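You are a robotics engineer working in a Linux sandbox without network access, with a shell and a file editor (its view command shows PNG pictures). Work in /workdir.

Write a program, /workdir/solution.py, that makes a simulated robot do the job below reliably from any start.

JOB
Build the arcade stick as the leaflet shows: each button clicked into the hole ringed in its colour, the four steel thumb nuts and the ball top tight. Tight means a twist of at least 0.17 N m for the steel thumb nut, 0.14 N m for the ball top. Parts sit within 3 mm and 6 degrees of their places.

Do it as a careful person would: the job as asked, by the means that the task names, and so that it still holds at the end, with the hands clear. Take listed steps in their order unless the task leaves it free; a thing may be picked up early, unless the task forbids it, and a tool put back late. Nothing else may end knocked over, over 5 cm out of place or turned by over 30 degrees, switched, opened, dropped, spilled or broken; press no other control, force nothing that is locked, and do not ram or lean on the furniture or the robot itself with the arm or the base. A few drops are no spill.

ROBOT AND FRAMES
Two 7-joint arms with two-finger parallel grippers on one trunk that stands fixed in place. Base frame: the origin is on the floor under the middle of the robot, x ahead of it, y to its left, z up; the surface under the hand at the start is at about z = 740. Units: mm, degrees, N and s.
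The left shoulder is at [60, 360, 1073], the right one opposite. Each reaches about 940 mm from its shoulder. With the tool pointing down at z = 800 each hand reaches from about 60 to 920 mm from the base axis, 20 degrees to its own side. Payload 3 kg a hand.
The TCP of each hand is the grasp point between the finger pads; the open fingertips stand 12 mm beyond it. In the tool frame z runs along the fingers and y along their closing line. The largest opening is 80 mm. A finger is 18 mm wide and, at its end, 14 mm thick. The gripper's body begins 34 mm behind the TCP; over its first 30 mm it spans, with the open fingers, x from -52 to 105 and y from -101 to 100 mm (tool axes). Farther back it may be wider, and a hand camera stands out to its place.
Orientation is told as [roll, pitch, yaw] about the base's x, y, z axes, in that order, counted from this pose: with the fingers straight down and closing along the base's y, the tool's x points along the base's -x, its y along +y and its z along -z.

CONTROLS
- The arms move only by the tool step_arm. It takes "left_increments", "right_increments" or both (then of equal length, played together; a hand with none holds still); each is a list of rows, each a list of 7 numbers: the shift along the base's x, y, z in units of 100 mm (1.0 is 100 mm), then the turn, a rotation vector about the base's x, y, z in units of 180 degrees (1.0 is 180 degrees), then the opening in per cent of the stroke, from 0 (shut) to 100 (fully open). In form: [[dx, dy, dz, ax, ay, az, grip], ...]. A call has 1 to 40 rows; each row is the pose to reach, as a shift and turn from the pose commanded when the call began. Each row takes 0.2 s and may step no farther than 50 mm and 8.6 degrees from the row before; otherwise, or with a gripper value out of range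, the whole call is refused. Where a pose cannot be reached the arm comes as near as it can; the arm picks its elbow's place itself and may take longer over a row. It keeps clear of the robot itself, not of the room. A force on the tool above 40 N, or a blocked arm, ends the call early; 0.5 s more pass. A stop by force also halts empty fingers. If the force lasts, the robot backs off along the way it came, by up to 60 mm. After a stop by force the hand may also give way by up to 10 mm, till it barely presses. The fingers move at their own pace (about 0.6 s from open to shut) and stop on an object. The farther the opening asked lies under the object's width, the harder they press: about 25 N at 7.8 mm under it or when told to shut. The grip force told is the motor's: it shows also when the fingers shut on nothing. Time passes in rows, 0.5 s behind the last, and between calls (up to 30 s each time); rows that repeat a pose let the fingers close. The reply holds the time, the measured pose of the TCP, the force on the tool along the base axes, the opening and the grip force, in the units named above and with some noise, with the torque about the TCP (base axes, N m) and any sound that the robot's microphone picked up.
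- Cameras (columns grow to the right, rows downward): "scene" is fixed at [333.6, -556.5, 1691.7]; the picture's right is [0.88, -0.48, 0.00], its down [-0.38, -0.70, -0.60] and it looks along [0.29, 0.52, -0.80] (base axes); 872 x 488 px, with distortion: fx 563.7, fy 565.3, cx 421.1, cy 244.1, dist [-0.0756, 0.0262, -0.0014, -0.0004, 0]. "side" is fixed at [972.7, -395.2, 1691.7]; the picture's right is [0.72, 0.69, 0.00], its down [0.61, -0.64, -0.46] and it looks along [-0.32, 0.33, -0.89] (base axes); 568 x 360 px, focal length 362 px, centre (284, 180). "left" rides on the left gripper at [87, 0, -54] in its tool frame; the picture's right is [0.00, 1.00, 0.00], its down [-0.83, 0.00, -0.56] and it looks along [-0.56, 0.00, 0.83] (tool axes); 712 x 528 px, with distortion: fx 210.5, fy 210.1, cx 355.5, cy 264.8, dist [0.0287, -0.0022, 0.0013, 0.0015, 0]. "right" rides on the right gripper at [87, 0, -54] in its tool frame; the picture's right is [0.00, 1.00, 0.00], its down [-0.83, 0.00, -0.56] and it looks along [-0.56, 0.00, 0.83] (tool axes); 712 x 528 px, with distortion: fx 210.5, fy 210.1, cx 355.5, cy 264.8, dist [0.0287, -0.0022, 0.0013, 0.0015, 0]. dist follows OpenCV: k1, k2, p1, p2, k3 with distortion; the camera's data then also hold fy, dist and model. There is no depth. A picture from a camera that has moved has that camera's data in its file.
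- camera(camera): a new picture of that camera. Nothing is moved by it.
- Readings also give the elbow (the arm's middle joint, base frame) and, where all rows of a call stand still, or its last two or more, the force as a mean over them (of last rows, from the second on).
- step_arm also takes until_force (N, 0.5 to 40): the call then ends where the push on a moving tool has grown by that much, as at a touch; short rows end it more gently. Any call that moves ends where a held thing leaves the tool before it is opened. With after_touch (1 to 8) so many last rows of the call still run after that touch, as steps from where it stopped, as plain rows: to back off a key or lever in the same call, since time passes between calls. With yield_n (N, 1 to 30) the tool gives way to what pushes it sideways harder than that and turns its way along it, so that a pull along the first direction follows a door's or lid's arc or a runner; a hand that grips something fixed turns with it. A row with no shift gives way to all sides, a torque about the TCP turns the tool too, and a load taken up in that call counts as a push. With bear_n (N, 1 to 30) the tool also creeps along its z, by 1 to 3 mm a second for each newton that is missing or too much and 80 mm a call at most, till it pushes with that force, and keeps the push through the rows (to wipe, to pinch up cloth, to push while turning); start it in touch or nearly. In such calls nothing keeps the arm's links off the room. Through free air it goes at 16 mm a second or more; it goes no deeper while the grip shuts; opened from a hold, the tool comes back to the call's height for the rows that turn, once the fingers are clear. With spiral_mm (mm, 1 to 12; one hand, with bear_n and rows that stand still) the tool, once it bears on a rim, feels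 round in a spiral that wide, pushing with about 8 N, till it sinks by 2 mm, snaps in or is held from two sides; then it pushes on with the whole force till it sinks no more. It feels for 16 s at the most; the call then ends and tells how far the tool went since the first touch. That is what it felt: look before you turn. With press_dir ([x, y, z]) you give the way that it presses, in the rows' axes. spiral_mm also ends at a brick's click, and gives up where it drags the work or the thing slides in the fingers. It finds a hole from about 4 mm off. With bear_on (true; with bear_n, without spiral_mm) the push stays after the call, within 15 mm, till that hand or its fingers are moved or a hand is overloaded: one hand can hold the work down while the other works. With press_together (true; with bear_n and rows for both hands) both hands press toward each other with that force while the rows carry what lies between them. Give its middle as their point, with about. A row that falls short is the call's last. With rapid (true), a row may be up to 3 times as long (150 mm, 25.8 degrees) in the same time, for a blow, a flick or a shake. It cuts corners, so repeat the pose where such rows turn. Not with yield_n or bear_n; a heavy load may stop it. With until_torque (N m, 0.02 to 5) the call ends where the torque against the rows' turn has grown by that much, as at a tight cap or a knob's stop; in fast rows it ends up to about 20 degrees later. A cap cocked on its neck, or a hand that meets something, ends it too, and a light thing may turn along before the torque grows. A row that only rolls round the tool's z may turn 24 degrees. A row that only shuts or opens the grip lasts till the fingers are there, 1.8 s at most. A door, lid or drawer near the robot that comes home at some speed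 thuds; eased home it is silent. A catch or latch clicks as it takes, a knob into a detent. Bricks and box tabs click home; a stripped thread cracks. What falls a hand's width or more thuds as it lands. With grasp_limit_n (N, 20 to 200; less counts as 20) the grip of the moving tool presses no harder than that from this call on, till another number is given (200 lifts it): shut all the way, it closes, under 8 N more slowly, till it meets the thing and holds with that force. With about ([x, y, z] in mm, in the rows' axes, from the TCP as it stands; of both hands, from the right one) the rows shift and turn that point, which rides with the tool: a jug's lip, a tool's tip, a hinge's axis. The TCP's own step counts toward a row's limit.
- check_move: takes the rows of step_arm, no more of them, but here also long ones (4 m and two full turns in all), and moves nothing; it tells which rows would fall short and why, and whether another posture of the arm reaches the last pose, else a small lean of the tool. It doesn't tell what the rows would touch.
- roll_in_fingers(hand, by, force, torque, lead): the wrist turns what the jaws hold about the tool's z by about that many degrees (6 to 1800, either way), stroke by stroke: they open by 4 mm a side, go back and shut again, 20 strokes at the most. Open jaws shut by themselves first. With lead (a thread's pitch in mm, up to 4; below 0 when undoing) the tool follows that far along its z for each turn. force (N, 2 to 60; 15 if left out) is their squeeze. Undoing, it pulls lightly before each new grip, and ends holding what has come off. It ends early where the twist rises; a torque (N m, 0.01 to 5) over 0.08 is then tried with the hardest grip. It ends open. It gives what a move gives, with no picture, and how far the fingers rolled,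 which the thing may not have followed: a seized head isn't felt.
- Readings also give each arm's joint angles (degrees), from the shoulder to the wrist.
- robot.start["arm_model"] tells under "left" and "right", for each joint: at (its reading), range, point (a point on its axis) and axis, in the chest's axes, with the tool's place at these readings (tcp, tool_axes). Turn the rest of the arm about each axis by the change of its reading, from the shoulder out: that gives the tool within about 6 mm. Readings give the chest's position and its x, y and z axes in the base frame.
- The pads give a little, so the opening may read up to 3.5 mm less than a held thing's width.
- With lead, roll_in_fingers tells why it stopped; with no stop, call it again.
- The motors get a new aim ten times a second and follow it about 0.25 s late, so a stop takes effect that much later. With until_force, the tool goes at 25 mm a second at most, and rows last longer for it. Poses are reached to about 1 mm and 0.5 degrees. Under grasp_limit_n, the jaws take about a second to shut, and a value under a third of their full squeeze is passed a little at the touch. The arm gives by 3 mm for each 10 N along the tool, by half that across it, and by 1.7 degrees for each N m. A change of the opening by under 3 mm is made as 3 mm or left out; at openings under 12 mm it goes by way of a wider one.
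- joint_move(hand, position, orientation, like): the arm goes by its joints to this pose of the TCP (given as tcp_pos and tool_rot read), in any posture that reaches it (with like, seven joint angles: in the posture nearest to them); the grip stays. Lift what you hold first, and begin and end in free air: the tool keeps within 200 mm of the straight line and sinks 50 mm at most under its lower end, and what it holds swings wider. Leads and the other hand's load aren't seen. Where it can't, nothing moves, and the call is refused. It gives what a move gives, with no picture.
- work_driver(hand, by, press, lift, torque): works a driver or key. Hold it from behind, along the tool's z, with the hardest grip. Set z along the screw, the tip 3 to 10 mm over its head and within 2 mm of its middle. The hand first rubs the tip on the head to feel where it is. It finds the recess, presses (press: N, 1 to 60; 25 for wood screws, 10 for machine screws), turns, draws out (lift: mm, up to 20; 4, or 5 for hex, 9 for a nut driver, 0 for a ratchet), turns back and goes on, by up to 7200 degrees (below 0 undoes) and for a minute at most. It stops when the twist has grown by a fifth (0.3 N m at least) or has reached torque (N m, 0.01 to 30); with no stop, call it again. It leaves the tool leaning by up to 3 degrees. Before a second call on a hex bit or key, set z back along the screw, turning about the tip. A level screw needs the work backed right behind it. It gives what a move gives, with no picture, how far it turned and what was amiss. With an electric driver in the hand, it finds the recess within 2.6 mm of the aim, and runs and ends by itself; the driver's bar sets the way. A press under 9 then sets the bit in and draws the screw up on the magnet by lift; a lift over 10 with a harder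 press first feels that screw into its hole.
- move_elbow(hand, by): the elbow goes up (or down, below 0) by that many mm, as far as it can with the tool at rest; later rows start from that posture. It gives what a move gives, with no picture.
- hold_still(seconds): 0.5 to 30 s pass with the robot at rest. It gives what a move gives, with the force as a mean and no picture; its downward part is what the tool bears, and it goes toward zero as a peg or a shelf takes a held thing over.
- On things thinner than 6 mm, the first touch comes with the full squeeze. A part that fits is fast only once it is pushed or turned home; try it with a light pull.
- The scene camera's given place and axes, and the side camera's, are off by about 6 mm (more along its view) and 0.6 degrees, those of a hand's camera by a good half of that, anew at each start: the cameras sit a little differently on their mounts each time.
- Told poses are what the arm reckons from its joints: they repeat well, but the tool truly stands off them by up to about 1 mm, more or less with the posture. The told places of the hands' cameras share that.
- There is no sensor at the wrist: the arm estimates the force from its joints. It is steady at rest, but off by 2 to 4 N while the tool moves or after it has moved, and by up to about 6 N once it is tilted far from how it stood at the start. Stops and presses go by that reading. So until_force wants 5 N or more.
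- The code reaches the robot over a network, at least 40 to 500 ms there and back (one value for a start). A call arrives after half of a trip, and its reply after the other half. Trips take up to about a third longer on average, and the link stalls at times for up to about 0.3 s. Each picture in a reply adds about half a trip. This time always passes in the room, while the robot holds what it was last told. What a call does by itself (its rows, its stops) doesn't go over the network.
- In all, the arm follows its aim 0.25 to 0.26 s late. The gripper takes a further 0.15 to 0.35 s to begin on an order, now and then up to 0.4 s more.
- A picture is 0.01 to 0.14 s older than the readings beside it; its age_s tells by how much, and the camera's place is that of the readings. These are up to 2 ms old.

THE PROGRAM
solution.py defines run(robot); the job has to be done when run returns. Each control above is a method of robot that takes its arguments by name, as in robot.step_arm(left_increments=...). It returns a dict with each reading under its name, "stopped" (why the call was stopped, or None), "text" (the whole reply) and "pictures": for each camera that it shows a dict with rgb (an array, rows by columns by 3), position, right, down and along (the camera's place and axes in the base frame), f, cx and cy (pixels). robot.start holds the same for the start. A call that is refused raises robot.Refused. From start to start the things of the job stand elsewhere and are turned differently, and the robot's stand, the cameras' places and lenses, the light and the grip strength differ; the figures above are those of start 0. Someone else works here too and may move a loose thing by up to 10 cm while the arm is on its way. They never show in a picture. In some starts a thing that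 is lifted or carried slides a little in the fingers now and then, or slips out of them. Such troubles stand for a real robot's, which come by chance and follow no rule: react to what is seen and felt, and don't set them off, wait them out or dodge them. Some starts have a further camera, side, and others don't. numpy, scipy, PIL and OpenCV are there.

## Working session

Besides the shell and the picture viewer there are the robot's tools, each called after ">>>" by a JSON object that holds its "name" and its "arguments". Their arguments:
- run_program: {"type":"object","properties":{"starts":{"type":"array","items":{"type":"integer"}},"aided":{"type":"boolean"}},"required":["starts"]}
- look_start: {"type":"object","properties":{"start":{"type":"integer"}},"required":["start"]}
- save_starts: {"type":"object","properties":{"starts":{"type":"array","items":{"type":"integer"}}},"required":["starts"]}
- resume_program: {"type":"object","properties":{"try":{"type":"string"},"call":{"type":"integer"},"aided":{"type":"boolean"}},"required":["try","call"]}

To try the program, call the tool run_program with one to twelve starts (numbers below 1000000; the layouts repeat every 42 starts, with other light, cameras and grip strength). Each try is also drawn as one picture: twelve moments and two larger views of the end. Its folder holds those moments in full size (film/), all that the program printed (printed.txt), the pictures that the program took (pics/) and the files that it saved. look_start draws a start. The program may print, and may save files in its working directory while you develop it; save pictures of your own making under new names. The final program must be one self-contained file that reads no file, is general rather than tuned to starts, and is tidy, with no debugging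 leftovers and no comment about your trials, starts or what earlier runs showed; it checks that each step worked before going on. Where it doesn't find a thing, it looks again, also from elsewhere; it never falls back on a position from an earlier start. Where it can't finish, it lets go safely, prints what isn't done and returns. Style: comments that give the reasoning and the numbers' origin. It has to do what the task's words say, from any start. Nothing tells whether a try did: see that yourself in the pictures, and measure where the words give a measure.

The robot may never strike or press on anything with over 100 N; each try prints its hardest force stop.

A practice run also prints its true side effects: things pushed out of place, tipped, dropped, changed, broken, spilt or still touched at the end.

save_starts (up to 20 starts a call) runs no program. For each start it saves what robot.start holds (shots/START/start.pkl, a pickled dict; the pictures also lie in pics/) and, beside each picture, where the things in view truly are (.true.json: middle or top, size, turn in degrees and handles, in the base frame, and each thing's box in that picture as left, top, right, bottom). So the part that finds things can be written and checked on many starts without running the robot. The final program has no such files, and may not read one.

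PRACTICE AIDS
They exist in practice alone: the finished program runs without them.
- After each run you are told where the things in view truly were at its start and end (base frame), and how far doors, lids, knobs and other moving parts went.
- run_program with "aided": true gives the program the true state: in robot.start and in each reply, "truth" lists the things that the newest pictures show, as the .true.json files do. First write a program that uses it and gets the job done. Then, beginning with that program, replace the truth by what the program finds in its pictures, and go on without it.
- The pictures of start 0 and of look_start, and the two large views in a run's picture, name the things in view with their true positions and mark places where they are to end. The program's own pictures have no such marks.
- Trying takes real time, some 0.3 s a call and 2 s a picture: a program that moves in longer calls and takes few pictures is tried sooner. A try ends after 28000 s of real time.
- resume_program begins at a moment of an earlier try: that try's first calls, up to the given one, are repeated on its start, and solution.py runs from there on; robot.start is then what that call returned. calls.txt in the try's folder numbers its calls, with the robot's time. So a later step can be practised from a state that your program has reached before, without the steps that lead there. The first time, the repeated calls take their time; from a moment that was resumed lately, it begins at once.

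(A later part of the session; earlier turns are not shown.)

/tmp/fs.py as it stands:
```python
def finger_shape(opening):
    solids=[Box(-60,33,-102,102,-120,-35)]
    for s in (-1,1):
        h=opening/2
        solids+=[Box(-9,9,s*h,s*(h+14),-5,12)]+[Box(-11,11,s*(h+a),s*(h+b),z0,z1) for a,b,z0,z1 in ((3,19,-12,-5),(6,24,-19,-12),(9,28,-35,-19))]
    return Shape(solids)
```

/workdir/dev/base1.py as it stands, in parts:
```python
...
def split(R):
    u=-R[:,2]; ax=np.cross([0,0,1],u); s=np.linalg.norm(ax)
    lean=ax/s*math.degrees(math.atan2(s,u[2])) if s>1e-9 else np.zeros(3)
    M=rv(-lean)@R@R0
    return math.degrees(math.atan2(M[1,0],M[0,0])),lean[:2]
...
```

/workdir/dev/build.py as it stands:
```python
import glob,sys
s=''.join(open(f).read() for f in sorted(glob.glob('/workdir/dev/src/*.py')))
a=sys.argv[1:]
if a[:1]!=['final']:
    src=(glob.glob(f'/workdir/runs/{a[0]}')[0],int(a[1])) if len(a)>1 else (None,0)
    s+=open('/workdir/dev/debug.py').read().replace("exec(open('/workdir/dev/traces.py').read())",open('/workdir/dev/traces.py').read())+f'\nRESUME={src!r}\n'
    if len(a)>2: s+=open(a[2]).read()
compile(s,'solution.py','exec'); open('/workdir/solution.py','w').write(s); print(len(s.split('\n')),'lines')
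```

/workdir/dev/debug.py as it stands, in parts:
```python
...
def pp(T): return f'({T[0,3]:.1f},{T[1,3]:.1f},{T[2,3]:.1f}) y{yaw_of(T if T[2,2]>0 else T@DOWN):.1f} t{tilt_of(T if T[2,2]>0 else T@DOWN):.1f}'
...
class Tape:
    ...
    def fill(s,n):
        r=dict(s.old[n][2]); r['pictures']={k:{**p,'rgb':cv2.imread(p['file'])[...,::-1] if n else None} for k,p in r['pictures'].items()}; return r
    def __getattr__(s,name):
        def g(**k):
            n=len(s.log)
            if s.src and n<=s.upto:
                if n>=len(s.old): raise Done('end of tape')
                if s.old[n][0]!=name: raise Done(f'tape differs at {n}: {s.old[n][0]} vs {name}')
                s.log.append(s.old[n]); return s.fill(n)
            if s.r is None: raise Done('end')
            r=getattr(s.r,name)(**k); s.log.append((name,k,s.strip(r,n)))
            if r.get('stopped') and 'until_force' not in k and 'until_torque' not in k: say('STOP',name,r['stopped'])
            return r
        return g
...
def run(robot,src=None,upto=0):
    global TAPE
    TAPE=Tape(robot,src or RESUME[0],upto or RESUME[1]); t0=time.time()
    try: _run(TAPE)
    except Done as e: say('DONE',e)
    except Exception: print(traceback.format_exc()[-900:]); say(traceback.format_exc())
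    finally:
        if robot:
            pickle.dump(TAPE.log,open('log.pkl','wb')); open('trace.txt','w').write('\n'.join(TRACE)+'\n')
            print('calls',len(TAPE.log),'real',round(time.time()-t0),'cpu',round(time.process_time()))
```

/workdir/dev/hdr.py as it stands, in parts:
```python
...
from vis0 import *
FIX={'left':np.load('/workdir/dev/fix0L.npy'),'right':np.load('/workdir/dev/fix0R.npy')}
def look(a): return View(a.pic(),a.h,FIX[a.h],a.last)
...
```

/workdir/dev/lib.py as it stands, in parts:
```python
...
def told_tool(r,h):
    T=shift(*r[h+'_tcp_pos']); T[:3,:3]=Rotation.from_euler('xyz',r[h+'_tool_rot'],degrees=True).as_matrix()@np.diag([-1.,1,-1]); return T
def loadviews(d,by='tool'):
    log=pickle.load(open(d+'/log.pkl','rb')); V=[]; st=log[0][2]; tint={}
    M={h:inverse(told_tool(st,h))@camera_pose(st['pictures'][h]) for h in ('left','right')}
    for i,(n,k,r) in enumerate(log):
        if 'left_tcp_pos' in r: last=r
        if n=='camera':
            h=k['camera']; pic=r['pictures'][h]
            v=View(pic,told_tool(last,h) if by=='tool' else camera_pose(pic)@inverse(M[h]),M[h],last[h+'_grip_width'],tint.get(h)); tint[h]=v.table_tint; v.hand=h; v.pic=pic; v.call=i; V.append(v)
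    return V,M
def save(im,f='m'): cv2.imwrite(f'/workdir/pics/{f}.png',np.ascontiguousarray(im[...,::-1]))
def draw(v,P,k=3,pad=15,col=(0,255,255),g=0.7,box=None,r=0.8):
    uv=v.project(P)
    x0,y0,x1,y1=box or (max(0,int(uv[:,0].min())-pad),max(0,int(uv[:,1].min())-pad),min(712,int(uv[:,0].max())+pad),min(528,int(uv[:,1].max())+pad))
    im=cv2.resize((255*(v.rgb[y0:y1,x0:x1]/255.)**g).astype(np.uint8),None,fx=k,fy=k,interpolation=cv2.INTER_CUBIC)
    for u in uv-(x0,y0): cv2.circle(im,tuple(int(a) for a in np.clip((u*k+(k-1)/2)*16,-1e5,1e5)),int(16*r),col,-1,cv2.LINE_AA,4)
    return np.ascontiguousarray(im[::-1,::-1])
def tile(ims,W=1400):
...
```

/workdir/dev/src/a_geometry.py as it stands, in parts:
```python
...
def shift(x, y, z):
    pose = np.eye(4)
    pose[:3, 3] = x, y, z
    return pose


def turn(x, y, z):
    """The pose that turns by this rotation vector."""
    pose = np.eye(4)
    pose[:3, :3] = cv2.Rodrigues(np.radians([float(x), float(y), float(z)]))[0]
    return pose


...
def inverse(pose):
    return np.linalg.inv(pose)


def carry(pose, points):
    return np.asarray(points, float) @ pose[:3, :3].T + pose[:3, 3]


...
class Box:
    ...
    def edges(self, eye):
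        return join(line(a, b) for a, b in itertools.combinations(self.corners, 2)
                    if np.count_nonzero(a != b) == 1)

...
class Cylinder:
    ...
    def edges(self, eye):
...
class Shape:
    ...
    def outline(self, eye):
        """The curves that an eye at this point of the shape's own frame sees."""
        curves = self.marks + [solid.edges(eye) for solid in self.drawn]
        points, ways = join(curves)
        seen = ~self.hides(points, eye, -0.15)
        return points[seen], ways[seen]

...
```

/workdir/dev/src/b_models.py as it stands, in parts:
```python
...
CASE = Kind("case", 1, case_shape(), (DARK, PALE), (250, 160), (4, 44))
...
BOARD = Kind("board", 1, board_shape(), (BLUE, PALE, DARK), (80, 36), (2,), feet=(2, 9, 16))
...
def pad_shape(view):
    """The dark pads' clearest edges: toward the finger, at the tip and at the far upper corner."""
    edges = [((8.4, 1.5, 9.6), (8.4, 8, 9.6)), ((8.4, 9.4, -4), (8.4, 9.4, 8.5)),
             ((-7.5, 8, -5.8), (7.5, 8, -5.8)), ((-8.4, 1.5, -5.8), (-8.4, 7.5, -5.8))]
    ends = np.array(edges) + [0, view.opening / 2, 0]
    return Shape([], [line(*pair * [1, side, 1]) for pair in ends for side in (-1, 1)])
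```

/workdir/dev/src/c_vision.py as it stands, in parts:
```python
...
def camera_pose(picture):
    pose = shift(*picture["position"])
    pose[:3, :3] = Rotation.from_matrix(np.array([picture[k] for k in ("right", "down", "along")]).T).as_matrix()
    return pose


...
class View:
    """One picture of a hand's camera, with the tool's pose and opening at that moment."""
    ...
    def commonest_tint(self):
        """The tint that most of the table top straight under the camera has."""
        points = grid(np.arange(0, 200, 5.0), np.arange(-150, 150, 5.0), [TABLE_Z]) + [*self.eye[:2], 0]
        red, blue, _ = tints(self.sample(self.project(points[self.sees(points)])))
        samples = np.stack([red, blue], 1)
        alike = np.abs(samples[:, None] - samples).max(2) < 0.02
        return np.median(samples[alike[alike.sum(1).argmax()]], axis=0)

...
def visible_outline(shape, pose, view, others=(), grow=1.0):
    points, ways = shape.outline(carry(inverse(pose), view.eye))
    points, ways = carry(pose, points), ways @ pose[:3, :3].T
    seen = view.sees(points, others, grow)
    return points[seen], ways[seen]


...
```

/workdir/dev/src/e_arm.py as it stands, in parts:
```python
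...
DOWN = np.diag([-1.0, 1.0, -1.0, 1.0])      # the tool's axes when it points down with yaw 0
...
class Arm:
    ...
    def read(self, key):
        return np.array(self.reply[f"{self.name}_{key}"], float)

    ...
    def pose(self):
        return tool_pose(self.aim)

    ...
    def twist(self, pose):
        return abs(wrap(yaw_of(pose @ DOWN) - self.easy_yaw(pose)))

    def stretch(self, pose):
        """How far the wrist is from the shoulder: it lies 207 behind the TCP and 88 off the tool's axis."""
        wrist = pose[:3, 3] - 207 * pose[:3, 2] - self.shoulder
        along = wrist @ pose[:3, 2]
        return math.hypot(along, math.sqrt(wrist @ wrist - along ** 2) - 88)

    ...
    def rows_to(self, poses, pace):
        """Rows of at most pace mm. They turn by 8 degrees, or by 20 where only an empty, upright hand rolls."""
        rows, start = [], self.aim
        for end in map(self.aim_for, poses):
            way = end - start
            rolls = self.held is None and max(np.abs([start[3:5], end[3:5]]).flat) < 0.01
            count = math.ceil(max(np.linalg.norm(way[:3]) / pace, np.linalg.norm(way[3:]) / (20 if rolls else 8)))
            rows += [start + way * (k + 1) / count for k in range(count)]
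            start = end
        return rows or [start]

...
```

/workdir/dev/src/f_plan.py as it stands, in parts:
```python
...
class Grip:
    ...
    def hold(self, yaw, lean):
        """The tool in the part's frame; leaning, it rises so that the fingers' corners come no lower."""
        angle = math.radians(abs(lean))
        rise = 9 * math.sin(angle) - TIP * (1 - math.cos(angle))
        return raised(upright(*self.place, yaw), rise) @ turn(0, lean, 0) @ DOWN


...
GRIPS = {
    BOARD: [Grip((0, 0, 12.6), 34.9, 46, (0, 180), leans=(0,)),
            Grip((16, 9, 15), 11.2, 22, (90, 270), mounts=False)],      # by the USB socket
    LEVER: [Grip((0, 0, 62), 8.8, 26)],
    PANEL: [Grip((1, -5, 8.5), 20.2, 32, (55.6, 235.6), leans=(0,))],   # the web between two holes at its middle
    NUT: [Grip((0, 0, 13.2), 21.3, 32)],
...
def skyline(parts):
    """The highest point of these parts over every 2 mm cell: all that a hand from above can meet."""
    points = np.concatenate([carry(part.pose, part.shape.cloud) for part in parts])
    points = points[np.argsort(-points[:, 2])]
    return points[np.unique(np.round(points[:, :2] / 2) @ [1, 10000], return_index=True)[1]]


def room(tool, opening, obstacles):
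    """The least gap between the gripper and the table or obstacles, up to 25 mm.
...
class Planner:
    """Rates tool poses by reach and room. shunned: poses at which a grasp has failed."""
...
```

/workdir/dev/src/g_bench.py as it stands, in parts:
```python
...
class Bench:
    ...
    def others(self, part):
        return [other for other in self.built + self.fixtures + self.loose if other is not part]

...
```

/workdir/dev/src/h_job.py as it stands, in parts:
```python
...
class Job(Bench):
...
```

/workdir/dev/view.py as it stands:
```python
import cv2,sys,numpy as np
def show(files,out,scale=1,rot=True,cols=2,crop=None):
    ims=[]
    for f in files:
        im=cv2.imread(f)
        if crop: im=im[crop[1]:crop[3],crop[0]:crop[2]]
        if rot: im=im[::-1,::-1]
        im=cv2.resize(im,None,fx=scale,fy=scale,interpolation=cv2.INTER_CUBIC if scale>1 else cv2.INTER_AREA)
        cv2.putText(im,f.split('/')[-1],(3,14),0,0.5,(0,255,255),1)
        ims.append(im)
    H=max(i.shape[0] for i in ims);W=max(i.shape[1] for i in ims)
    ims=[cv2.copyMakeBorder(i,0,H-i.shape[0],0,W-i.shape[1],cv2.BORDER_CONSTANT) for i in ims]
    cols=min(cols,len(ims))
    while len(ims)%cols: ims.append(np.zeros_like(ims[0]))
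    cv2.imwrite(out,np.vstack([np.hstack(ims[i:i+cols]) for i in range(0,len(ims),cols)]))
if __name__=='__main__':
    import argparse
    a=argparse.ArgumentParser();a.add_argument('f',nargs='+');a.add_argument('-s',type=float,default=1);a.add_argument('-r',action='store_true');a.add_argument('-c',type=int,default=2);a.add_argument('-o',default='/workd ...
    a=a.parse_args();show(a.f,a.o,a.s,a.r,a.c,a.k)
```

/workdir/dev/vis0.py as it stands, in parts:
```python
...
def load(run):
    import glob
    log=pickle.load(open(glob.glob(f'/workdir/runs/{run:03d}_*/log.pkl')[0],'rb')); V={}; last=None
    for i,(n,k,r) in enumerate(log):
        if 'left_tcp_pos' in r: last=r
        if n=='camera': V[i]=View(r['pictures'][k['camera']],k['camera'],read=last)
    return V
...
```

>>> {"name": "run_program", "arguments": {"starts": [0,5,9,12]}}

```text
start 0: the program ran to its end; ended at 20 s after 12 calls; force stops 0; side effects: none; picture: runs/026_start0/film.png
truly, at the start (base frame, mm): lever unit middle [780.0, 168.0, 780.0], turned -93.0 degrees; encoder board middle [819.0, 66.0, 759.0], turned 74.0 degrees; shaft sleeve middle [745.0, -236.0, 757.0], turned 2.0 degrees; dust washer middle [798.0, -54.0, 757.0], turned -91.0 degrees; control panel middle [640.0, 321.0, 768.0], turned -5.0 degrees; steel thumb nut middle [597.0, -183.0, 746.0], turned 176.0 degrees; steel thumb nut middle [502.0, -60.0, 746.0], turned 147.0 degrees; steel thumb nut middle [431.0, -184.0, 746.0], turned 165.0 degrees; steel thumb nut middle [450.0, -83.0, 746.0], turned -133.0 degrees; red arcade button middle [701.0, -300.0, 755.0], turned 42.0 degrees; yellow arcade button middle [667.0, -227.0, 755.0], turned -96.0 degrees; blue arcade button middle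 [831.0, -246.0, 755.0], turned 111.0 degrees; white arcade button middle [825.0, -371.0, 755.0], turned 86.0 degrees; blue arcade button middle [521.0, -289.0, 755.0], turned 172.0 degrees; white arcade button middle [731.0, -187.0, 755.0], turned 168.0 degrees; red arcade button middle [657.0, -134.0, 755.0], turned -95.0 degrees
truly, at the end (base frame, mm): lever unit middle [780.0, 168.0, 780.0], turned -93.0 degrees; encoder board middle [819.0, 66.0, 759.0], turned 74.0 degrees; shaft sleeve middle [745.0, -236.0, 757.0], turned 2.0 degrees; dust washer middle [798.0, -54.0, 757.0], turned -91.0 degrees; control panel middle [640.0, 321.0, 768.0], turned -5.0 degrees; steel thumb nut middle [597.0, -183.0, 746.0], turned 176.0 degrees; steel thumb nut middle [502.0, -60.0, 746.0], turned 147.0 degrees; steel thumb nut middle [431.0, -184.0, 746.0], turned 165.0 degrees; steel thumb nut middle [450.0, -83.0, 746.0], turned -133.0 degrees; red arcade button middle [701.0, -300.0, 755.0], turned 42.0 degrees; yellow arcade button middle [667.0, -227.0, 755.0], turned -96.0 degrees; blue arcade button middle [831.0, -246.0, 755.0], turned 111.0 degrees; white arcade button middle [825.0, -371.0, 755.0], turned 86.0 degrees; blue arcade button middle [521.0, -289.0, 755.0], turned 172.0 degrees; white arcade button middle [731.0, -187.0, 755.0], turned 168.0 degrees; red arcade button middle [657.0, -134.0, 755.0], turned -95.0 degrees
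         opening=opening, pace=40 if arm.held is None else 25, rest=1)
             ^^^^^^^^^^^^^^^^^^^^^^^^^^^^^^^^^^^^^^^^^^^^^^^^^^^^^^^^^^^^^
  File "solution.py", line 841, in move
    why = self.play([(aim, self.opening if opening is None else opening) for aim in aims + aims[-1:] * rest])
  File "solution.py", line 818, in play
    self.reply = self.robot.step_arm(**{self.name + "_increments": np.array(steps).tolist()}, **guards)
                 ~~~~~~~~~~~~~~~~~~~^^^^^^^^^^^^^^^^^^^^^^^^^^^^^^^^^^^^^^^^^^^^^^^^^^^^^^^^^^^^^^^^^^^
  File "solution.py", line 1399, in g
    r=getattr(s.r,name)(**k); s.log.append((name,k,s.strip(r,n)))
           ~~~~~~~~~~~~^^
Refused: row 1 steps farther than a row can; nothing moved

calls 12 real 10 cpu 2

start 5: the program ran to its end; ended at 20 s after 12 calls; force stops 0; side effects: none; picture: runs/026_start5/film.png
truly, at the start (base frame, mm): lever unit middle [748.0, 185.0, 780.0], turned -96.0 degrees; encoder board middle [796.0, 19.0, 761.0], turned -92.0 degrees; shaft sleeve middle [828.0, -156.0, 757.0], turned 8.0 degrees; dust washer middle [793.0, -92.0, 757.0], turned -92.0 degrees; control panel middle [683.0, 315.0, 768.0], turned 1.0 degrees; steel thumb nut middle [633.0, -365.0, 746.0], turned -121.0 degrees; steel thumb nut middle [438.0, -285.0, 746.0], turned -48.0 degrees; steel thumb nut middle [632.0, -190.0, 746.0], turned 92.0 degrees; steel thumb nut middle [632.0, -300.0, 746.0], turned -158.0 degrees; red arcade button middle [819.0, -434.0, 755.0], turned -109.0 degrees; yellow arcade button middle [422.0, -116.0, 755.0], turned -108.0 degrees; blue arcade button middle [608.0, -251.0, 755.0], turned 87.0 degrees; white arcade button middle [719.0, -293.0, 755.0], turned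 -152.0 degrees; blue arcade button middle [730.0, -206.0, 755.0], turned 61.0 degrees; white arcade button middle [506.0, -47.0, 755.0], turned -39.0 degrees; red arcade button middle [936.0, -346.0, 755.0], turned -20.0 degrees
truly, at the end (base frame, mm): lever unit middle [748.0, 185.0, 780.0], turned -96.0 degrees; encoder board middle [796.0, 19.0, 761.0], turned -92.0 degrees; shaft sleeve middle [828.0, -156.0, 757.0], turned 8.0 degrees; dust washer middle [793.0, -92.0, 757.0], turned -92.0 degrees; control panel middle [683.0, 315.0, 768.0], turned 1.0 degrees; steel thumb nut middle [633.0, -365.0, 746.0], turned -121.0 degrees; steel thumb nut middle [438.0, -285.0, 746.0], turned -48.0 degrees; steel thumb nut middle [632.0, -190.0, 746.0], turned 92.0 degrees; steel thumb nut middle [632.0, -300.0, 746.0], turned -158.0 degrees; red arcade button middle [819.0, -434.0, 755.0], turned -109.0 degrees; yellow arcade button middle [422.0, -116.0, 755.0], turned -108.0 degrees; blue arcade button middle [608.0, -251.0, 755.0], turned 87.0 degrees; white arcade button middle [719.0, -293.0, 755.0], turned -152.0 degrees; blue arcade button middle [730.0, -206.0, 755.0], turned 61.0 degrees; white arcade button middle [506.0, -47.0, 755.0], turned -39.0 degrees; red arcade button middle [936.0, -346.0, 755.0], turned -20.0 degrees
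         opening=opening, pace=40 if arm.held is None else 25, rest=1)
             ^^^^^^^^^^^^^^^^^^^^^^^^^^^^^^^^^^^^^^^^^^^^^^^^^^^^^^^^^^^^^
  File "solution.py", line 841, in move
    why = self.play([(aim, self.opening if opening is None else opening) for aim in aims + aims[-1:] * rest])
  File "solution.py", line 818, in play
    self.reply = self.robot.step_arm(**{self.name + "_increments": np.array(steps).tolist()}, **guards)
                 ~~~~~~~~~~~~~~~~~~~^^^^^^^^^^^^^^^^^^^^^^^^^^^^^^^^^^^^^^^^^^^^^^^^^^^^^^^^^^^^^^^^^^^
  File "solution.py", line 1399, in g
    r=getattr(s.r,name)(**k); s.log.append((name,k,s.strip(r,n)))
           ~~~~~~~~~~~~^^
Refused: row 1 steps farther than a row can; nothing moved

calls 12 real 10 cpu 2

start 9: the program ran to its end; ended at 20 s after 12 calls; force stops 0; side effects: none; picture: runs/026_start9/film.png
truly, at the start (base frame, mm): lever unit middle [737.0, 208.0, 780.0], turned 86.0 degrees; encoder board middle [755.0, 96.0, 759.0], turned 52.0 degrees; shaft sleeve middle [641.0, 268.0, 757.0], turned 178.0 degrees; dust washer middle [737.0, -28.0, 757.0], turned -90.0 degrees; control panel middle [639.0, 389.0, 768.0], turned -6.0 degrees; steel thumb nut middle [412.0, -242.0, 746.0], turned -142.0 degrees; steel thumb nut middle [584.0, -328.0, 746.0], turned 172.0 degrees; steel thumb nut middle [712.0, -89.0, 746.0], turned -103.0 degrees; steel thumb nut middle [753.0, -168.0, 746.0], turned 3.0 degrees; red arcade button middle [650.0, -66.0, 755.0], turned 99.0 degrees; yellow arcade button middle [436.0, -72.0, 755.0], turned -89.0 degrees; blue arcade button middle [522.0, -264.0, 755.0], turned 101.0 degrees; white arcade button middle [702.0, -204.0, 755.0], turned -49.0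 degrees; blue arcade button middle [611.0, -150.0, 755.0], turned -124.0 degrees; white arcade button middle [693.0, -274.0, 755.0], turned -94.0 degrees; red arcade button middle [791.0, -317.0, 755.0], turned -143.0 degrees
truly, at the end (base frame, mm): lever unit middle [737.0, 208.0, 780.0], turned 86.0 degrees; encoder board middle [755.0, 96.0, 759.0], turned 52.0 degrees; shaft sleeve middle [641.0, 268.0, 757.0], turned 178.0 degrees; dust washer middle [737.0, -28.0, 757.0], turned -90.0 degrees; control panel middle [639.0, 389.0, 768.0], turned -6.0 degrees; steel thumb nut middle [412.0, -242.0, 746.0], turned -142.0 degrees; steel thumb nut middle [584.0, -328.0, 746.0], turned 172.0 degrees; steel thumb nut middle [712.0, -89.0, 746.0], turned -103.0 degrees; steel thumb nut middle [753.0, -168.0, 746.0], turned 3.0 degrees; red arcade button middle [650.0, -66.0, 755.0], turned 99.0 degrees; yellow arcade button middle [436.0, -72.0, 755.0], turned -89.0 degrees; blue arcade button middle [522.0, -264.0, 755.0], turned 101.0 degrees; white arcade button middle [702.0, -204.0, 755.0], turned -49.0 degrees; blue arcade button middle [611.0, -150.0, 755.0], turned -124.0 degrees; white arcade button middle [693.0, -274.0, 755.0], turned -94.0 degrees; red arcade button middle [791.0, -317.0, 755.0], turned -143.0 degrees
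         opening=opening, pace=40 if arm.held is None else 25, rest=1)
             ^^^^^^^^^^^^^^^^^^^^^^^^^^^^^^^^^^^^^^^^^^^^^^^^^^^^^^^^^^^^^
  File "solution.py", line 841, in move
    why = self.play([(aim, self.opening if opening is None else opening) for aim in aims + aims[-1:] * rest])
  File "solution.py", line 818, in play
    self.reply = self.robot.step_arm(**{self.name + "_increments": np.array(steps).tolist()}, **guards)
                 ~~~~~~~~~~~~~~~~~~~^^^^^^^^^^^^^^^^^^^^^^^^^^^^^^^^^^^^^^^^^^^^^^^^^^^^^^^^^^^^^^^^^^^
  File "solution.py", line 1399, in g
    r=getattr(s.r,name)(**k); s.log.append((name,k,s.strip(r,n)))
           ~~~~~~~~~~~~^^
Refused: row 1 steps farther than a row can; nothing moved

calls 12 real 9 cpu 2

start 12: the program ran to its end; ended at 20 s after 12 calls; force stops 0; side effects: none; picture: runs/026_start12/film.png
truly, at the start (base frame, mm): lever unit middle [751.0, 247.0, 780.0], turned -63.0 degrees; encoder board middle [724.0, -104.0, 746.0], turned -97.0 degrees; shaft sleeve middle [897.0, -195.0, 757.0], turned -34.0 degrees; dust washer middle [734.0, 6.0, 757.0], turned -93.0 degrees; control panel middle [567.0, 403.0, 768.0], turned -4.0 degrees; steel thumb nut middle [676.0, -90.0, 746.0], turned 77.0 degrees; steel thumb nut middle [609.0, -61.0, 746.0], turned -3.0 degrees; steel thumb nut middle [690.0, -246.0, 746.0], turned 60.0 degrees; steel thumb nut middle [600.0, -272.0, 746.0], turned 159.0 degrees; red arcade button middle [511.0, -272.0, 755.0], turned 168.0 degrees; yellow arcade button middle [447.0, 140.0, 755.0], turned 168.0 degrees; blue arcade button middle [441.0, -15.0, 755.0], turned -149.0 degrees; white arcade button middle [500.0, -85.0, 755.0], turned 118.0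 degrees; blue arcade button middle [540.0, -218.0, 755.0], turned -98.0 degrees; white arcade button middle [851.0, -285.0, 755.0], turned -10.0 degrees; red arcade button middle [746.0, -243.0, 755.0], turned -109.0 degrees
truly, at the end (base frame, mm): lever unit middle [751.0, 247.0, 780.0], turned -63.0 degrees; encoder board middle [724.0, -104.0, 746.0], turned -97.0 degrees; shaft sleeve middle [897.0, -195.0, 757.0], turned -34.0 degrees; dust washer middle [734.0, 6.0, 757.0], turned -93.0 degrees; control panel middle [567.0, 403.0, 768.0], turned -4.0 degrees; steel thumb nut middle [676.0, -90.0, 746.0], turned 77.0 degrees; steel thumb nut middle [609.0, -61.0, 746.0], turned -3.0 degrees; steel thumb nut middle [690.0, -246.0, 746.0], turned 60.0 degrees; steel thumb nut middle [600.0, -272.0, 746.0], turned 159.0 degrees; red arcade button middle [511.0, -272.0, 755.0], turned 168.0 degrees; yellow arcade button middle [447.0, 140.0, 755.0], turned 168.0 degrees; blue arcade button middle [441.0, -15.0, 755.0], turned -149.0 degrees; white arcade button middle [500.0, -85.0, 755.0], turned 118.0 degrees; blue arcade button middle [540.0, -218.0, 755.0], turned -98.0 degrees; white arcade button middle [851.0, -285.0, 755.0], turned -10.0 degrees; red arcade button middle [746.0, -243.0, 755.0], turned -109.0 degrees
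         opening=opening, pace=40 if arm.held is None else 25, rest=1)
             ^^^^^^^^^^^^^^^^^^^^^^^^^^^^^^^^^^^^^^^^^^^^^^^^^^^^^^^^^^^^^
  File "solution.py", line 841, in move
    why = self.play([(aim, self.opening if opening is None else opening) for aim in aims + aims[-1:] * rest])
  File "solution.py", line 818, in play
    self.reply = self.robot.step_arm(**{self.name + "_increments": np.array(steps).tolist()}, **guards)
                 ~~~~~~~~~~~~~~~~~~~^^^^^^^^^^^^^^^^^^^^^^^^^^^^^^^^^^^^^^^^^^^^^^^^^^^^^^^^^^^^^^^^^^^
  File "solution.py", line 1399, in g
    r=getattr(s.r,name)(**k); s.log.append((name,k,s.strip(r,n)))
           ~~~~~~~~~~~~^^
Refused: row 1 steps farther than a row can; nothing moved

calls 12 real 10 cpu 2
```

```bash
cd /workdir/dev; python3 - <<'E'
p='/workdir/dev/src/e_arm.py'; s=open(p).read()
s=s.replace('''"""Rows of at most pace mm. They turn by 8 degrees, or by 20 where only an empty, upright hand rolls."""''','''"""Rows of at most pace mm and 8 degrees."""''')
s=s.replace('''            rolls = self.held is None and max(np.abs([start[3:5], end[3:5]]).flat) < 0.01
''','').replace("/ (20 if rolls else 8)))","/ 8))")
open(p,'w').write(s)
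p='/workdir/dev/debug.py'; s=open(p).read()
s=s.replace("print(traceback.format_exc()[-900:])","print(traceback.format_exc()[-200:])")
open(p,'w').write(s)
E
python3 build.py; rm -rf ../runs/026*
```

```text
1448 lines
```

>>> {"name": "run_program", "arguments": {"starts": [0]}}

```text
start 0: the program ran to its end; ended at 442 s after 235 calls; force stops 0; side effects: none; picture: runs/027_start0/film.png
truly, at the start (base frame, mm): lever unit middle [780.0, 168.0, 780.0], turned -93.0 degrees; encoder board middle [819.0, 66.0, 759.0], turned 74.0 degrees; shaft sleeve middle [745.0, -236.0, 757.0], turned 2.0 degrees; dust washer middle [798.0, -54.0, 757.0], turned -91.0 degrees; control panel middle [640.0, 321.0, 768.0], turned -5.0 degrees; steel thumb nut middle [597.0, -183.0, 746.0], turned 176.0 degrees; steel thumb nut middle [502.0, -60.0, 746.0], turned 147.0 degrees; steel thumb nut middle [431.0, -184.0, 746.0], turned 165.0 degrees; steel thumb nut middle [450.0, -83.0, 746.0], turned -133.0 degrees; red arcade button middle [701.0, -300.0, 755.0], turned 42.0 degrees; yellow arcade button middle [667.0, -227.0, 755.0], turned -96.0 degrees; blue arcade button middle [831.0, -246.0, 755.0], turned 111.0 degrees; white arcade button middle [825.0, -371.0, 755.0], turned 86.0 degrees; blue arcade button middle [521.0, -289.0, 755.0], turned 172.0 degrees; white arcade button middle [731.0, -187.0, 755.0], turned 168.0 degrees; red arcade button middle [657.0, -134.0, 755.0], turned -95.0 degrees
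truly, at the end (base frame, mm): lever unit middle [780.0, 168.0, 780.0], turned -93.0 degrees; encoder board middle [819.0, 66.0, 759.0], turned 74.0 degrees; shaft sleeve middle [745.0, -236.0, 757.0], turned 2.0 degrees; dust washer middle [798.0, -54.0, 757.0], turned -91.0 degrees; control panel middle [640.0, 321.0, 768.0], turned -5.0 degrees; steel thumb nut middle [597.0, -183.0, 746.0], turned 176.0 degrees; steel thumb nut middle [502.0, -60.0, 746.0], turned 147.0 degrees; steel thumb nut middle [431.0, -184.0, 746.0], turned 165.0 degrees; steel thumb nut middle [450.0, -83.0, 746.0], turned -133.0 degrees; red arcade button middle [701.0, -300.0, 755.0], turned 42.0 degrees; yellow arcade button middle [667.0, -227.0, 755.0], turned -96.0 degrees; blue arcade button middle [831.0, -246.0, 755.0], turned 111.0 degrees; white arcade button middle [825.0, -371.0, 755.0], turned 86.0 degrees; blue arcade button middle [521.0, -289.0, 755.0], turned 172.0 degrees; white arcade button middle [731.0, -187.0, 755.0], turned 168.0 degrees; red arcade button middle [657.0, -134.0, 755.0], turned -95.0 degrees
board: there is no way to grasp the board; trying again
board: there is no way to grasp the board; trying again
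board: there is no way to grasp the board; trying again
Not done: the board could not be set in
calls 236 real 211 cpu 73
```

```bash
cd /workdir/dev; cut -c1-420 ../runs/027_start0/trace.txt | head -8
cat > replay.py <<'E'
"""from replay import *; J=replay('027_start0',upto) -> Job object at that call (offline)"""
import sys,glob
sys.path.insert(0,'/workdir/dev')
from lib import *
import lib
_g=lib.__dict__
exec(compile(open('/workdir/dev/debug.py').read(),'debug','exec'),_g)
_g['RESUME']=(None,0)
JOBS=[]; VIEWS={}
_init=Job.__init__
def _i(s,*a): _init(s,*a); JOBS.append(s)
Job.__init__=_i
_look=Arm.look
def _l(s):
    v=_look(s); VIEWS[len(_g['TAPE'].log)-1]=v; return v
Arm.look=_l
def replay(run,upto=10**6,echo=False):
    _g['ECHO']=echo; _g['TRACE'].clear(); VIEWS.clear()
    _g['run'](None,glob.glob('/workdir/runs/'+run)[0],upto); return JOBS[-1]
def trace_lines(): return _g['TRACE']
E
cat > /tmp/t.py <<'E'
from replay import *
J=replay('027_start0',62)
b=[p for p in J.loose if p.kind is BOARD][0]; print(pp(b.pose))
P=Planner(J.arms,J.others(b),[])
for g in GRIPS[BOARD]:
  for yaw in g.yaws:
    for lean in g.leans:
      t=b.pose@g.hold(yaw,lean)
      print(g.place,yaw,lean,pp(t),round(room(t,g.opening,P.obstacles),1),[(round(a.stretch(t)),round(a.twist(t))) for a in J.arms], {p.kind.name:round(room(t,g.opening,skyline([p])),1) for p in J.others(b) if room(t,g.opening,skyline([p]))<3})
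E
PYTHONPATH=. python3 /tmp/t.py
```

```text
60 100s take_stock ball t 829,-310 1.00; red bu 701,-299 0.82; thumb  501,-60 0.74; thumb  597,-182 0.72; thumb  430,-184 0.70; blue b 521,-289 0.69; yellow 597,-257 0.69; blue b 830,-245 0.67; yellow 667,-227 0.64; white  730,-187 0.63; sleeve 745,-236 0.63; thumb  449,-83 0.63; red bu 656,-134 0.63; black  799,-127 0.55; white  825,-371 0.51; black  763,-388 0.49; washer 798,-54 0.49 MISSING ['panel', 'board', 'lev
60 100s survey case (645.0,49.8,740.3) y-89.9 t0.2 mounts [ 90.02   2.61 -57.36][-0.13 -0.07  0.47] [ 81.4   -2.01 -47.02][ 0.17 -0.37 -0.01]
94 166s take_stock ball t 828,-311 0.94; white  729,-187 0.89; sleeve 743,-235 0.81; thumb  430,-184 0.79; red bu 656,-134 0.79; red bu 700,-299 0.72; yellow 666,-226 0.71; board 815,66 0.70; blue b 829,-245 0.70; blue b 519,-289 0.68; white  824,-371 0.67; thumb  500,-59 0.64; yellow 596,-256 0.62; thumb  596,-182 0.61; black  762,-389 0.56; washer 797,-54 0.56; thumb  448,-83 0.56; black  797,-127 0.51 MISSING ['pa
94 166s best_grasp board mounting=True none
94 166s best_grasp board mounting=False none
94 166s mount TROUBLE there is no way to grasp the board
129 231s take_stock ball t 829,-310 0.97; red bu 701,-299 0.83; thumb  431,-184 0.75; red bu 657,-134 0.75; blue b 521,-289 0.72; yellow 597,-257 0.71; thumb  501,-59 0.69; blue b 830,-245 0.68; yellow 667,-227 0.66; white  730,-187 0.63; sleeve 745,-236 0.62; thumb  450,-83 0.58; white  825,-371 0.52; black  763,-388 0.51; black  799,-127 0.49 MISSING ['panel', 'board', 'lever', 'thumb nut', 'washer']
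163 294s take_stock ball t 828,-310 1.00; white  729,-187 0.88; red bu 656,-134 0.84; sleeve 743,-236 0.78; thumb  429,-184 0.78; red bu 700,-299 0.75; yellow 666,-227 0.69; blue b 829,-245 0.68; blue b 520,-289 0.66; white  824,-371 0.66; yellow 596,-257 0.66; thumb  596,-183 0.66; black  762,-388 0.62; thumb  500,-59 0.62; thumb  448,-83 0.61; washer 797,-54 0.54; black  798,-127 0.53; board 822,69 0.46 MISSING ['pTraceback (most recent call last):
  File "/tmp/t.py", line 1, in <module>
    from replay import *
  File "/workdir/dev/replay.py", line 4, in <module>
    from lib import *
  File "/workdir/dev/lib.py", line 3, in <module>
    for _f in sorted(glob.glob('/workdir/dev/src/*.py')): exec(compile(open(_f).read(),_f,'exec'))
                                                          ~~~~^^^^^^^^^^^^^^^^^^^^^^^^^^^^^^^^^^^^
  File "/workdir/dev/src/a_geometry.py", line 13, in <module>
    import cv2
ModuleNotFoundError: No module named 'cv2'
```

```bash
cd /workdir/dev; cat > t.py <<'E'
from replay import *
print(np.load('fix0L.npy'),np.load('fix0R.npy'))
J=replay('027_start0',61)
print(trace_lines()[0][-120:])
V=[VIEWS[k] for k in sorted(VIEWS)][2:]
ims=[]
for v in V[9:]:
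    P=carry(v.tool,pad_shape(v).outline(np.zeros(3))[0]); Q=visible_outline(CASE.shape,J.built[0].pose,v)[0]
    ims.append(draw(v,np.vstack([P,Q]),k=1,box=(120,100,592,528),r=0.9))
save(tile(ims,1430))
E
python3 t.py
```

```text
[-1.73  0.25  8.13 -0.4  -0.16 -0.03] [ 3.24 -0.74 -4.81  0.04 -0.26  0.59]
ine 18, in fill
    def draw(v,P,k=3,pad=15,col=(0,255,255),g=0.7,box=None,r=0.8):
                                                             ^^^^^
TypeError: 'NoneType' object is not subscriptable

):
                                                             ^^^^^
TypeError: 'NoneType' object is not subscriptable
[ WARN:0@0.265] global loadsave.cpp:275 findDecoder imread_('/workdir/runs/027_start0/pics/007_right.png'): can't open/read file: check file path/integrity
Traceback (most recent call last):
  File "/workdir/dev/t.py", line 10, in <module>
    save(tile(ims,1430))
         ~~~~^^^^^^^^^^
  File "/workdir/dev/lib.py", line 32, in tile
    H=max(i.shape[0] for i in r); o=np.zeros((H+2,W,3),np.uint8);x=0
ValueError: max() iterable argument is empty
```

View /workdir/pics/m.png

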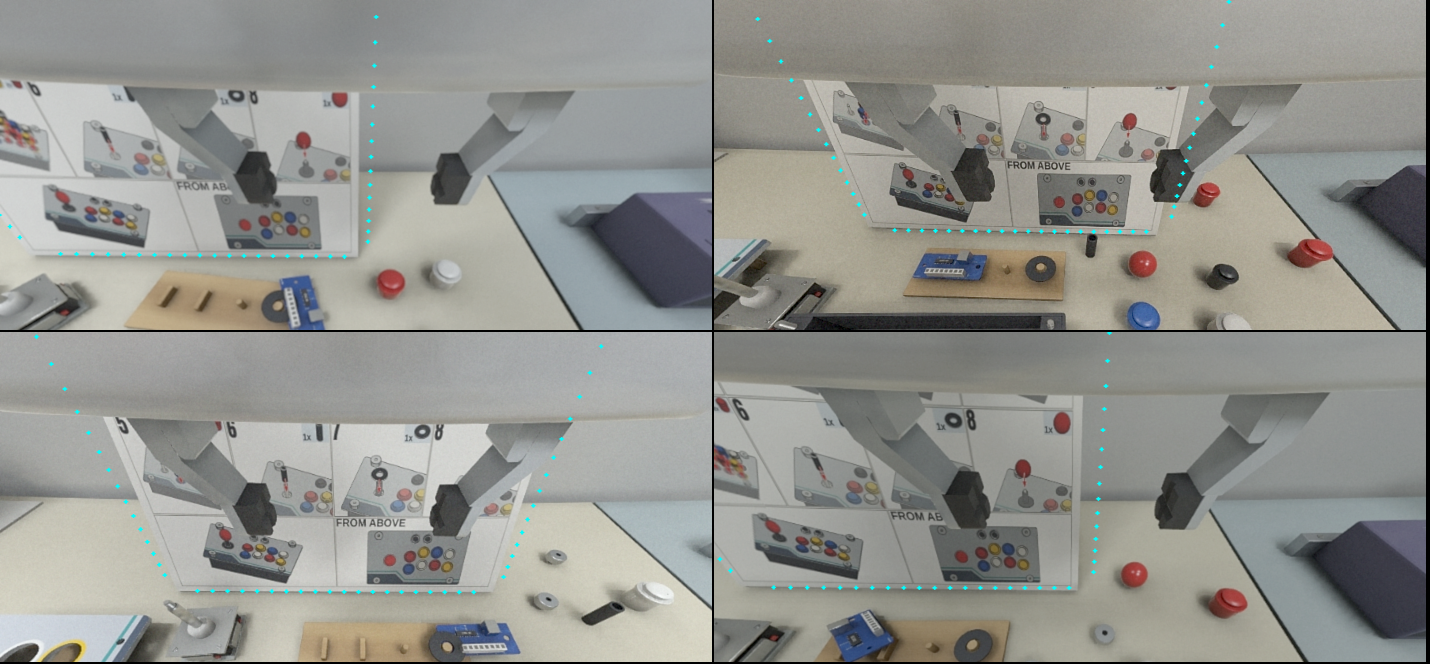

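```bash
cd /workdir/dev; ls ../runs/027_start0/pics | grep png | head -12 | tr '\n' ' '; grep -n camera ../runs/027_start0/calls.txt | head -8; cat ../runs/027_start0/pics/$(ls ../runs/027_start0/pics | grep json | sed -n 6p) | head -c 600
```

```text
000_left.png 000_right.png 000_scene.png 000_side.png 009_right.png 012_right.png 017_right.png 020_right.png 025_right.png 028_right.png 032_right.png 036_right.png 7:7 13.4 s camera
10:10 17.3 s camera
13:13 25.4 s camera
16:16 30.4 s camera
19:19 36.8 s camera
22:22 41.1 s camera
25:25 45.1 s camera
28:28 49.0 s camera
{"position": [492.7, -80.7, 983.3], "right": [-0.0001, 1.0, 0.0002], "down": [0.8278, -0.0001, 0.5611], "along": [0.5611, 0.0002, -0.8278], "f": 210.5, "cx": 355.5, "cy": 264.8, "fy": 210.1, "dist": [0.0287, -0.0022, 0.0013, 0.0015, 0], "model": "radial", "age_s": 0.019}
```

```bash
cd /workdir/dev; python3 - <<'E'
p='/workdir/dev/debug.py'; s=open(p).read()
s=s.replace("""'rgb':cv2.imread(p['file'])[...,::-1] if n else None}""","""'rgb':s.load(n,p) if n else None}""")
s=s.replace("    def __getattr__(s,name):","""    def load(s,n,p):
        import glob
        d=os.path.dirname(p['file']); mine=[i for i,(a,_,r) in enumerate(s.old) if a=='camera' and os.path.dirname(next(iter(r['pictures'].values()))['file'])==d]
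        fs=sorted(glob.glob(d+'/*.png'),key=lambda f:int(os.path.basename(f).split('_')[0]))
        return cv2.imread(fs[len(fs)-len(mine)+mine.index(n)])[...,::-1]
    def __getattr__(s,name):""")
open(p,'w').write(s)
E
python3 t.py
```

```text
[-1.73  0.25  8.13 -0.4  -0.16 -0.03] [ 3.24 -0.74 -4.81  0.04 -0.26  0.59]
lack  799,-127 0.55; white  825,-371 0.51; black  763,-388 0.49; washer 798,-54 0.49 MISSING ['panel', 'board', 'lever']
```

View /workdir/pics/m.png

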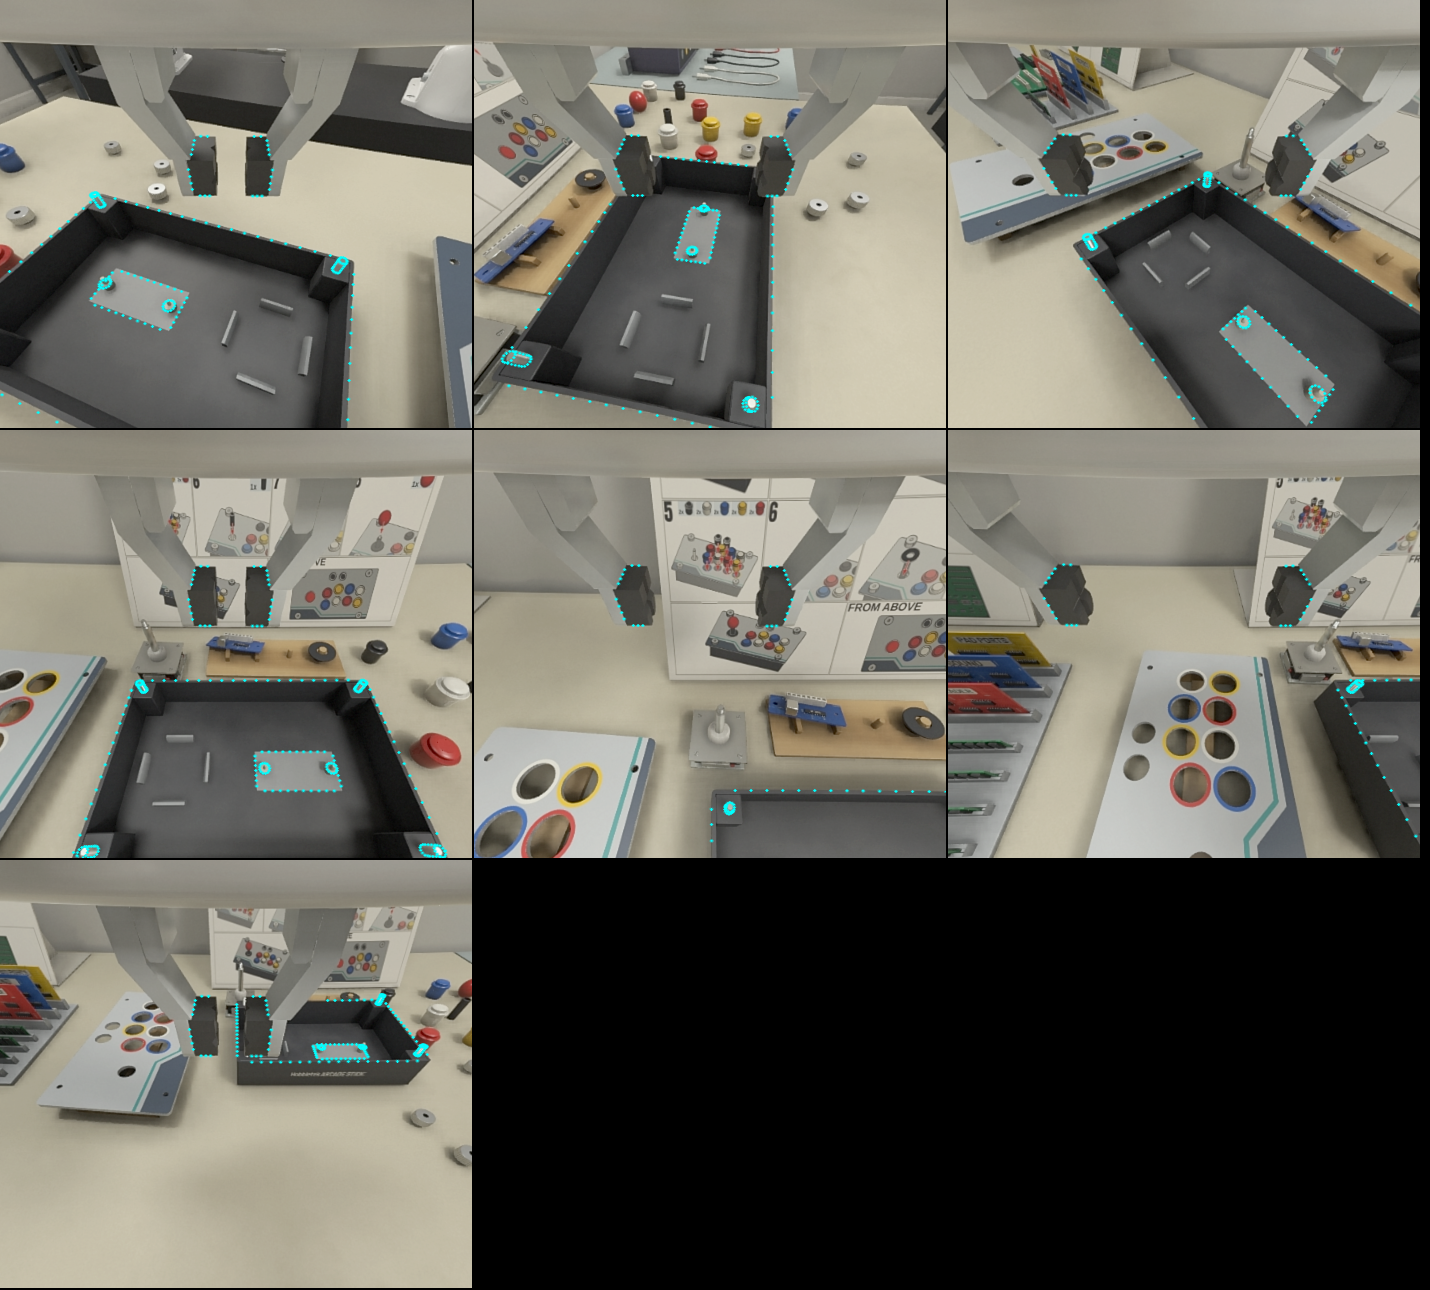

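```bash
cd /workdir/dev; cat > t.py <<'E'
from replay import *
J=replay('027_start0',94)
print([a.table_tint for a in J.arms],[VIEWS[k].commonest_tint() for k in sorted(VIEWS)][11:18])
b=[p for p in J.loose if p.kind is BOARD][0]; print(pp(b.pose),b.pose[:3,:3])
P=Planner(J.arms,J.others(b),[])
for g in GRIPS[BOARD]:
  for yaw in g.yaws:
    for lean in g.leans:
      t=b.pose@g.hold(yaw,lean)
      print(g.place,yaw,lean,pp(t),round(room(t,g.opening,P.obstacles),1),[(round(a.stretch(t)),round(a.twist(t))) for a in J.arms], {p.kind.name:round(room(t,g.opening,skyline([p])),1) for p in J.fixtures+J.built if room(t,g.opening,skyline([p]))<3})
E
python3 t.py
```

```text
board: there is no way to grasp the board; trying again
[array([ 0.08, -0.17], dtype=float32), array([ 0.  , -0.02], dtype=float32)] [array([-0.  , -0.02], dtype=float32), array([-0.  , -0.01], dtype=float32), array([-0., -0.], dtype=float32), array([-0.  , -0.01], dtype=float32), array([ 0.05, -0.19], dtype=float32), array([ 0.05, -0.18], dtype=float32), array([ 0.05, -0.17], dtype=float32)]
(815.1,65.7,754.3) yaw 73.1 tilt 17.5 [[ 0.28 -0.91  0.3 ]
 [ 0.96  0.29  0.  ]
 [-0.09  0.29  0.95]]
(0, 0, 12.6) 0 0 (818.9,65.7,766.3) yaw -71.5 tilt 162.5 -33.3 [(845, 1), (792, 139)] {'leaflet': np.float64(-33.3)}
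(0, 0, 12.6) 180 0 (818.9,65.7,766.3) yaw 108.5 tilt 162.5 -33.3 [(845, 179), (792, 41)] {'leaflet': np.float64(-33.3)}
(16, 9, 15) 90 0 (815.8,83.7,769.7) yaw -161.5 tilt 162.5 -36.8 [(850, 88), (783, 132)] {'leaflet': np.float64(-36.8)}
(16, 9, 15) 90 -10 (816.2,83.7,771.0) yaw -174.3 tilt 152.8 -51.9 [(878, 87), (822, 132)] {'leaflet': np.float64(-51.9)}
(16, 9, 15) 90 10 (816.2,83.7,771.0) yaw -119.9 tilt 171.5 -26.4 [(824, 88), (746, 131)] {'leaflet': np.float64(-26.4)}
(16, 9, 15) 90 -20 (816.5,83.7,771.9) yaw 179.6 tilt 143.0 -53.0 [(905, 87), (861, 133)] {'leaflet': np.float64(-53.0), 'tray': np.float64(-11.5), 'case': np.float64(-11.5)}
(16, 9, 15) 90 20 (816.5,83.7,771.9) yaw 48.6 tilt 173.8 -18.6 [(800, 89), (712, 131)] {'leaflet': np.float64(-18.6)}
(16, 9, 15) 90 -30 (816.7,83.7,772.4) yaw 176.0 tilt 133.1 -53.0 [(932, 86), (900, 133)] {'leaflet': np.float64(-53.0), 'tray': np.float64(-28.7), 'case': np.float64(-28.7)}
(16, 9, 15) 90 30 (816.7,83.7,772.4) yaw 121.1 tilt 165.7 -9.0 [(779, 89), (682, 130)] {'leaflet': np.float64(-9.0)}
(16, 9, 15) 270 0 (815.8,83.7,769.7) yaw 18.5 tilt 162.5 0.5 [(850, 92), (783, 48)] {'leaflet': np.float64(0.5)}
(16, 9, 15) 270 -10 (816.2,83.7,771.0) yaw 60.1 tilt 171.5 8.1 [(824, 92), (746, 49)] {}
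(16, 9, 15) 270 10 (816.2,83.7,771.0) yaw 5.7 tilt 152.8 -12.3 [(878, 93), (822, 48)] {'leaflet': np.float64(-12.3)}
(16, 9, 15) 270 -20 (816.5,83.7,771.9) yaw -131.4 tilt 173.8 6.3 [(800, 91), (712, 49)] {}
(16, 9, 15) 270 20 (816.5,83.7,771.9) yaw -0.4 tilt 143.0 -45.0 [(905, 93), (861, 47)] {'leaflet': np.float64(-45.0)}
(16, 9, 15) 270 -30 (816.7,83.7,772.4) yaw -58.9 tilt 165.7 -9.9 [(779, 91), (682, 50)] {'case': np.float64(-9.9)}
(16, 9, 15) 270 30 (816.7,83.7,772.4) yaw -4.0 tilt 133.1 -53.0 [(932, 94), (900, 47)] {'leaflet': np.float64(-53.0)}
```

```bash
cd /workdir/dev; cat > t.py <<'E'
from lib import *
log=pickle.load(open('/workdir/runs/008_start0/log.pkl','rb')); st=log[0][2]
M=inverse(told_tool(st,'left'))@camera_pose(st['pictures']['left'])
M=shift(-5.6,-2,7)@turn(0.17,-0.37,0)@shift(*-M[:3,3]*0)@M
ims=[]
for i,(n,k,r) in enumerate(log):
    if 'left_tcp_pos' in r: last=r
    if n=='camera' and k['camera']=='left' and i<22:
        v=View(r['pictures']['left'],told_tool(last,'left'),M,80,np.zeros(2)); T=told_tool(last,'right')
        P=np.vstack([b.edges(0)[0] for b in (Box(-33,33,-102,102,-110,-34),Box(-53,106,-50,50,-110,-34))])
        ims.append(draw(v,carry(T,P),k=2,box=(100,60,612,468),r=1)); print(i,pp(T@DOWN))
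save(tile([ims[0],ims[-1]],2100)[::1,::1])
E
python3 t.py; python3 view.py ../start0/pics/000_scene.png ../start0/pics/000_side.png -o ../pics/m2.png -s 1 >/dev/null
```

```text
4 (519.7,-60.2,950.2) yaw 89.9 tilt 0.0
6 (519.7,-60.0,950.3) yaw 89.9 tilt 0.1
9 (519.7,-60.0,950.3) yaw 89.9 tilt 0.1
13 (519.7,-120.3,949.8) yaw 9.6 tilt 0.2
```

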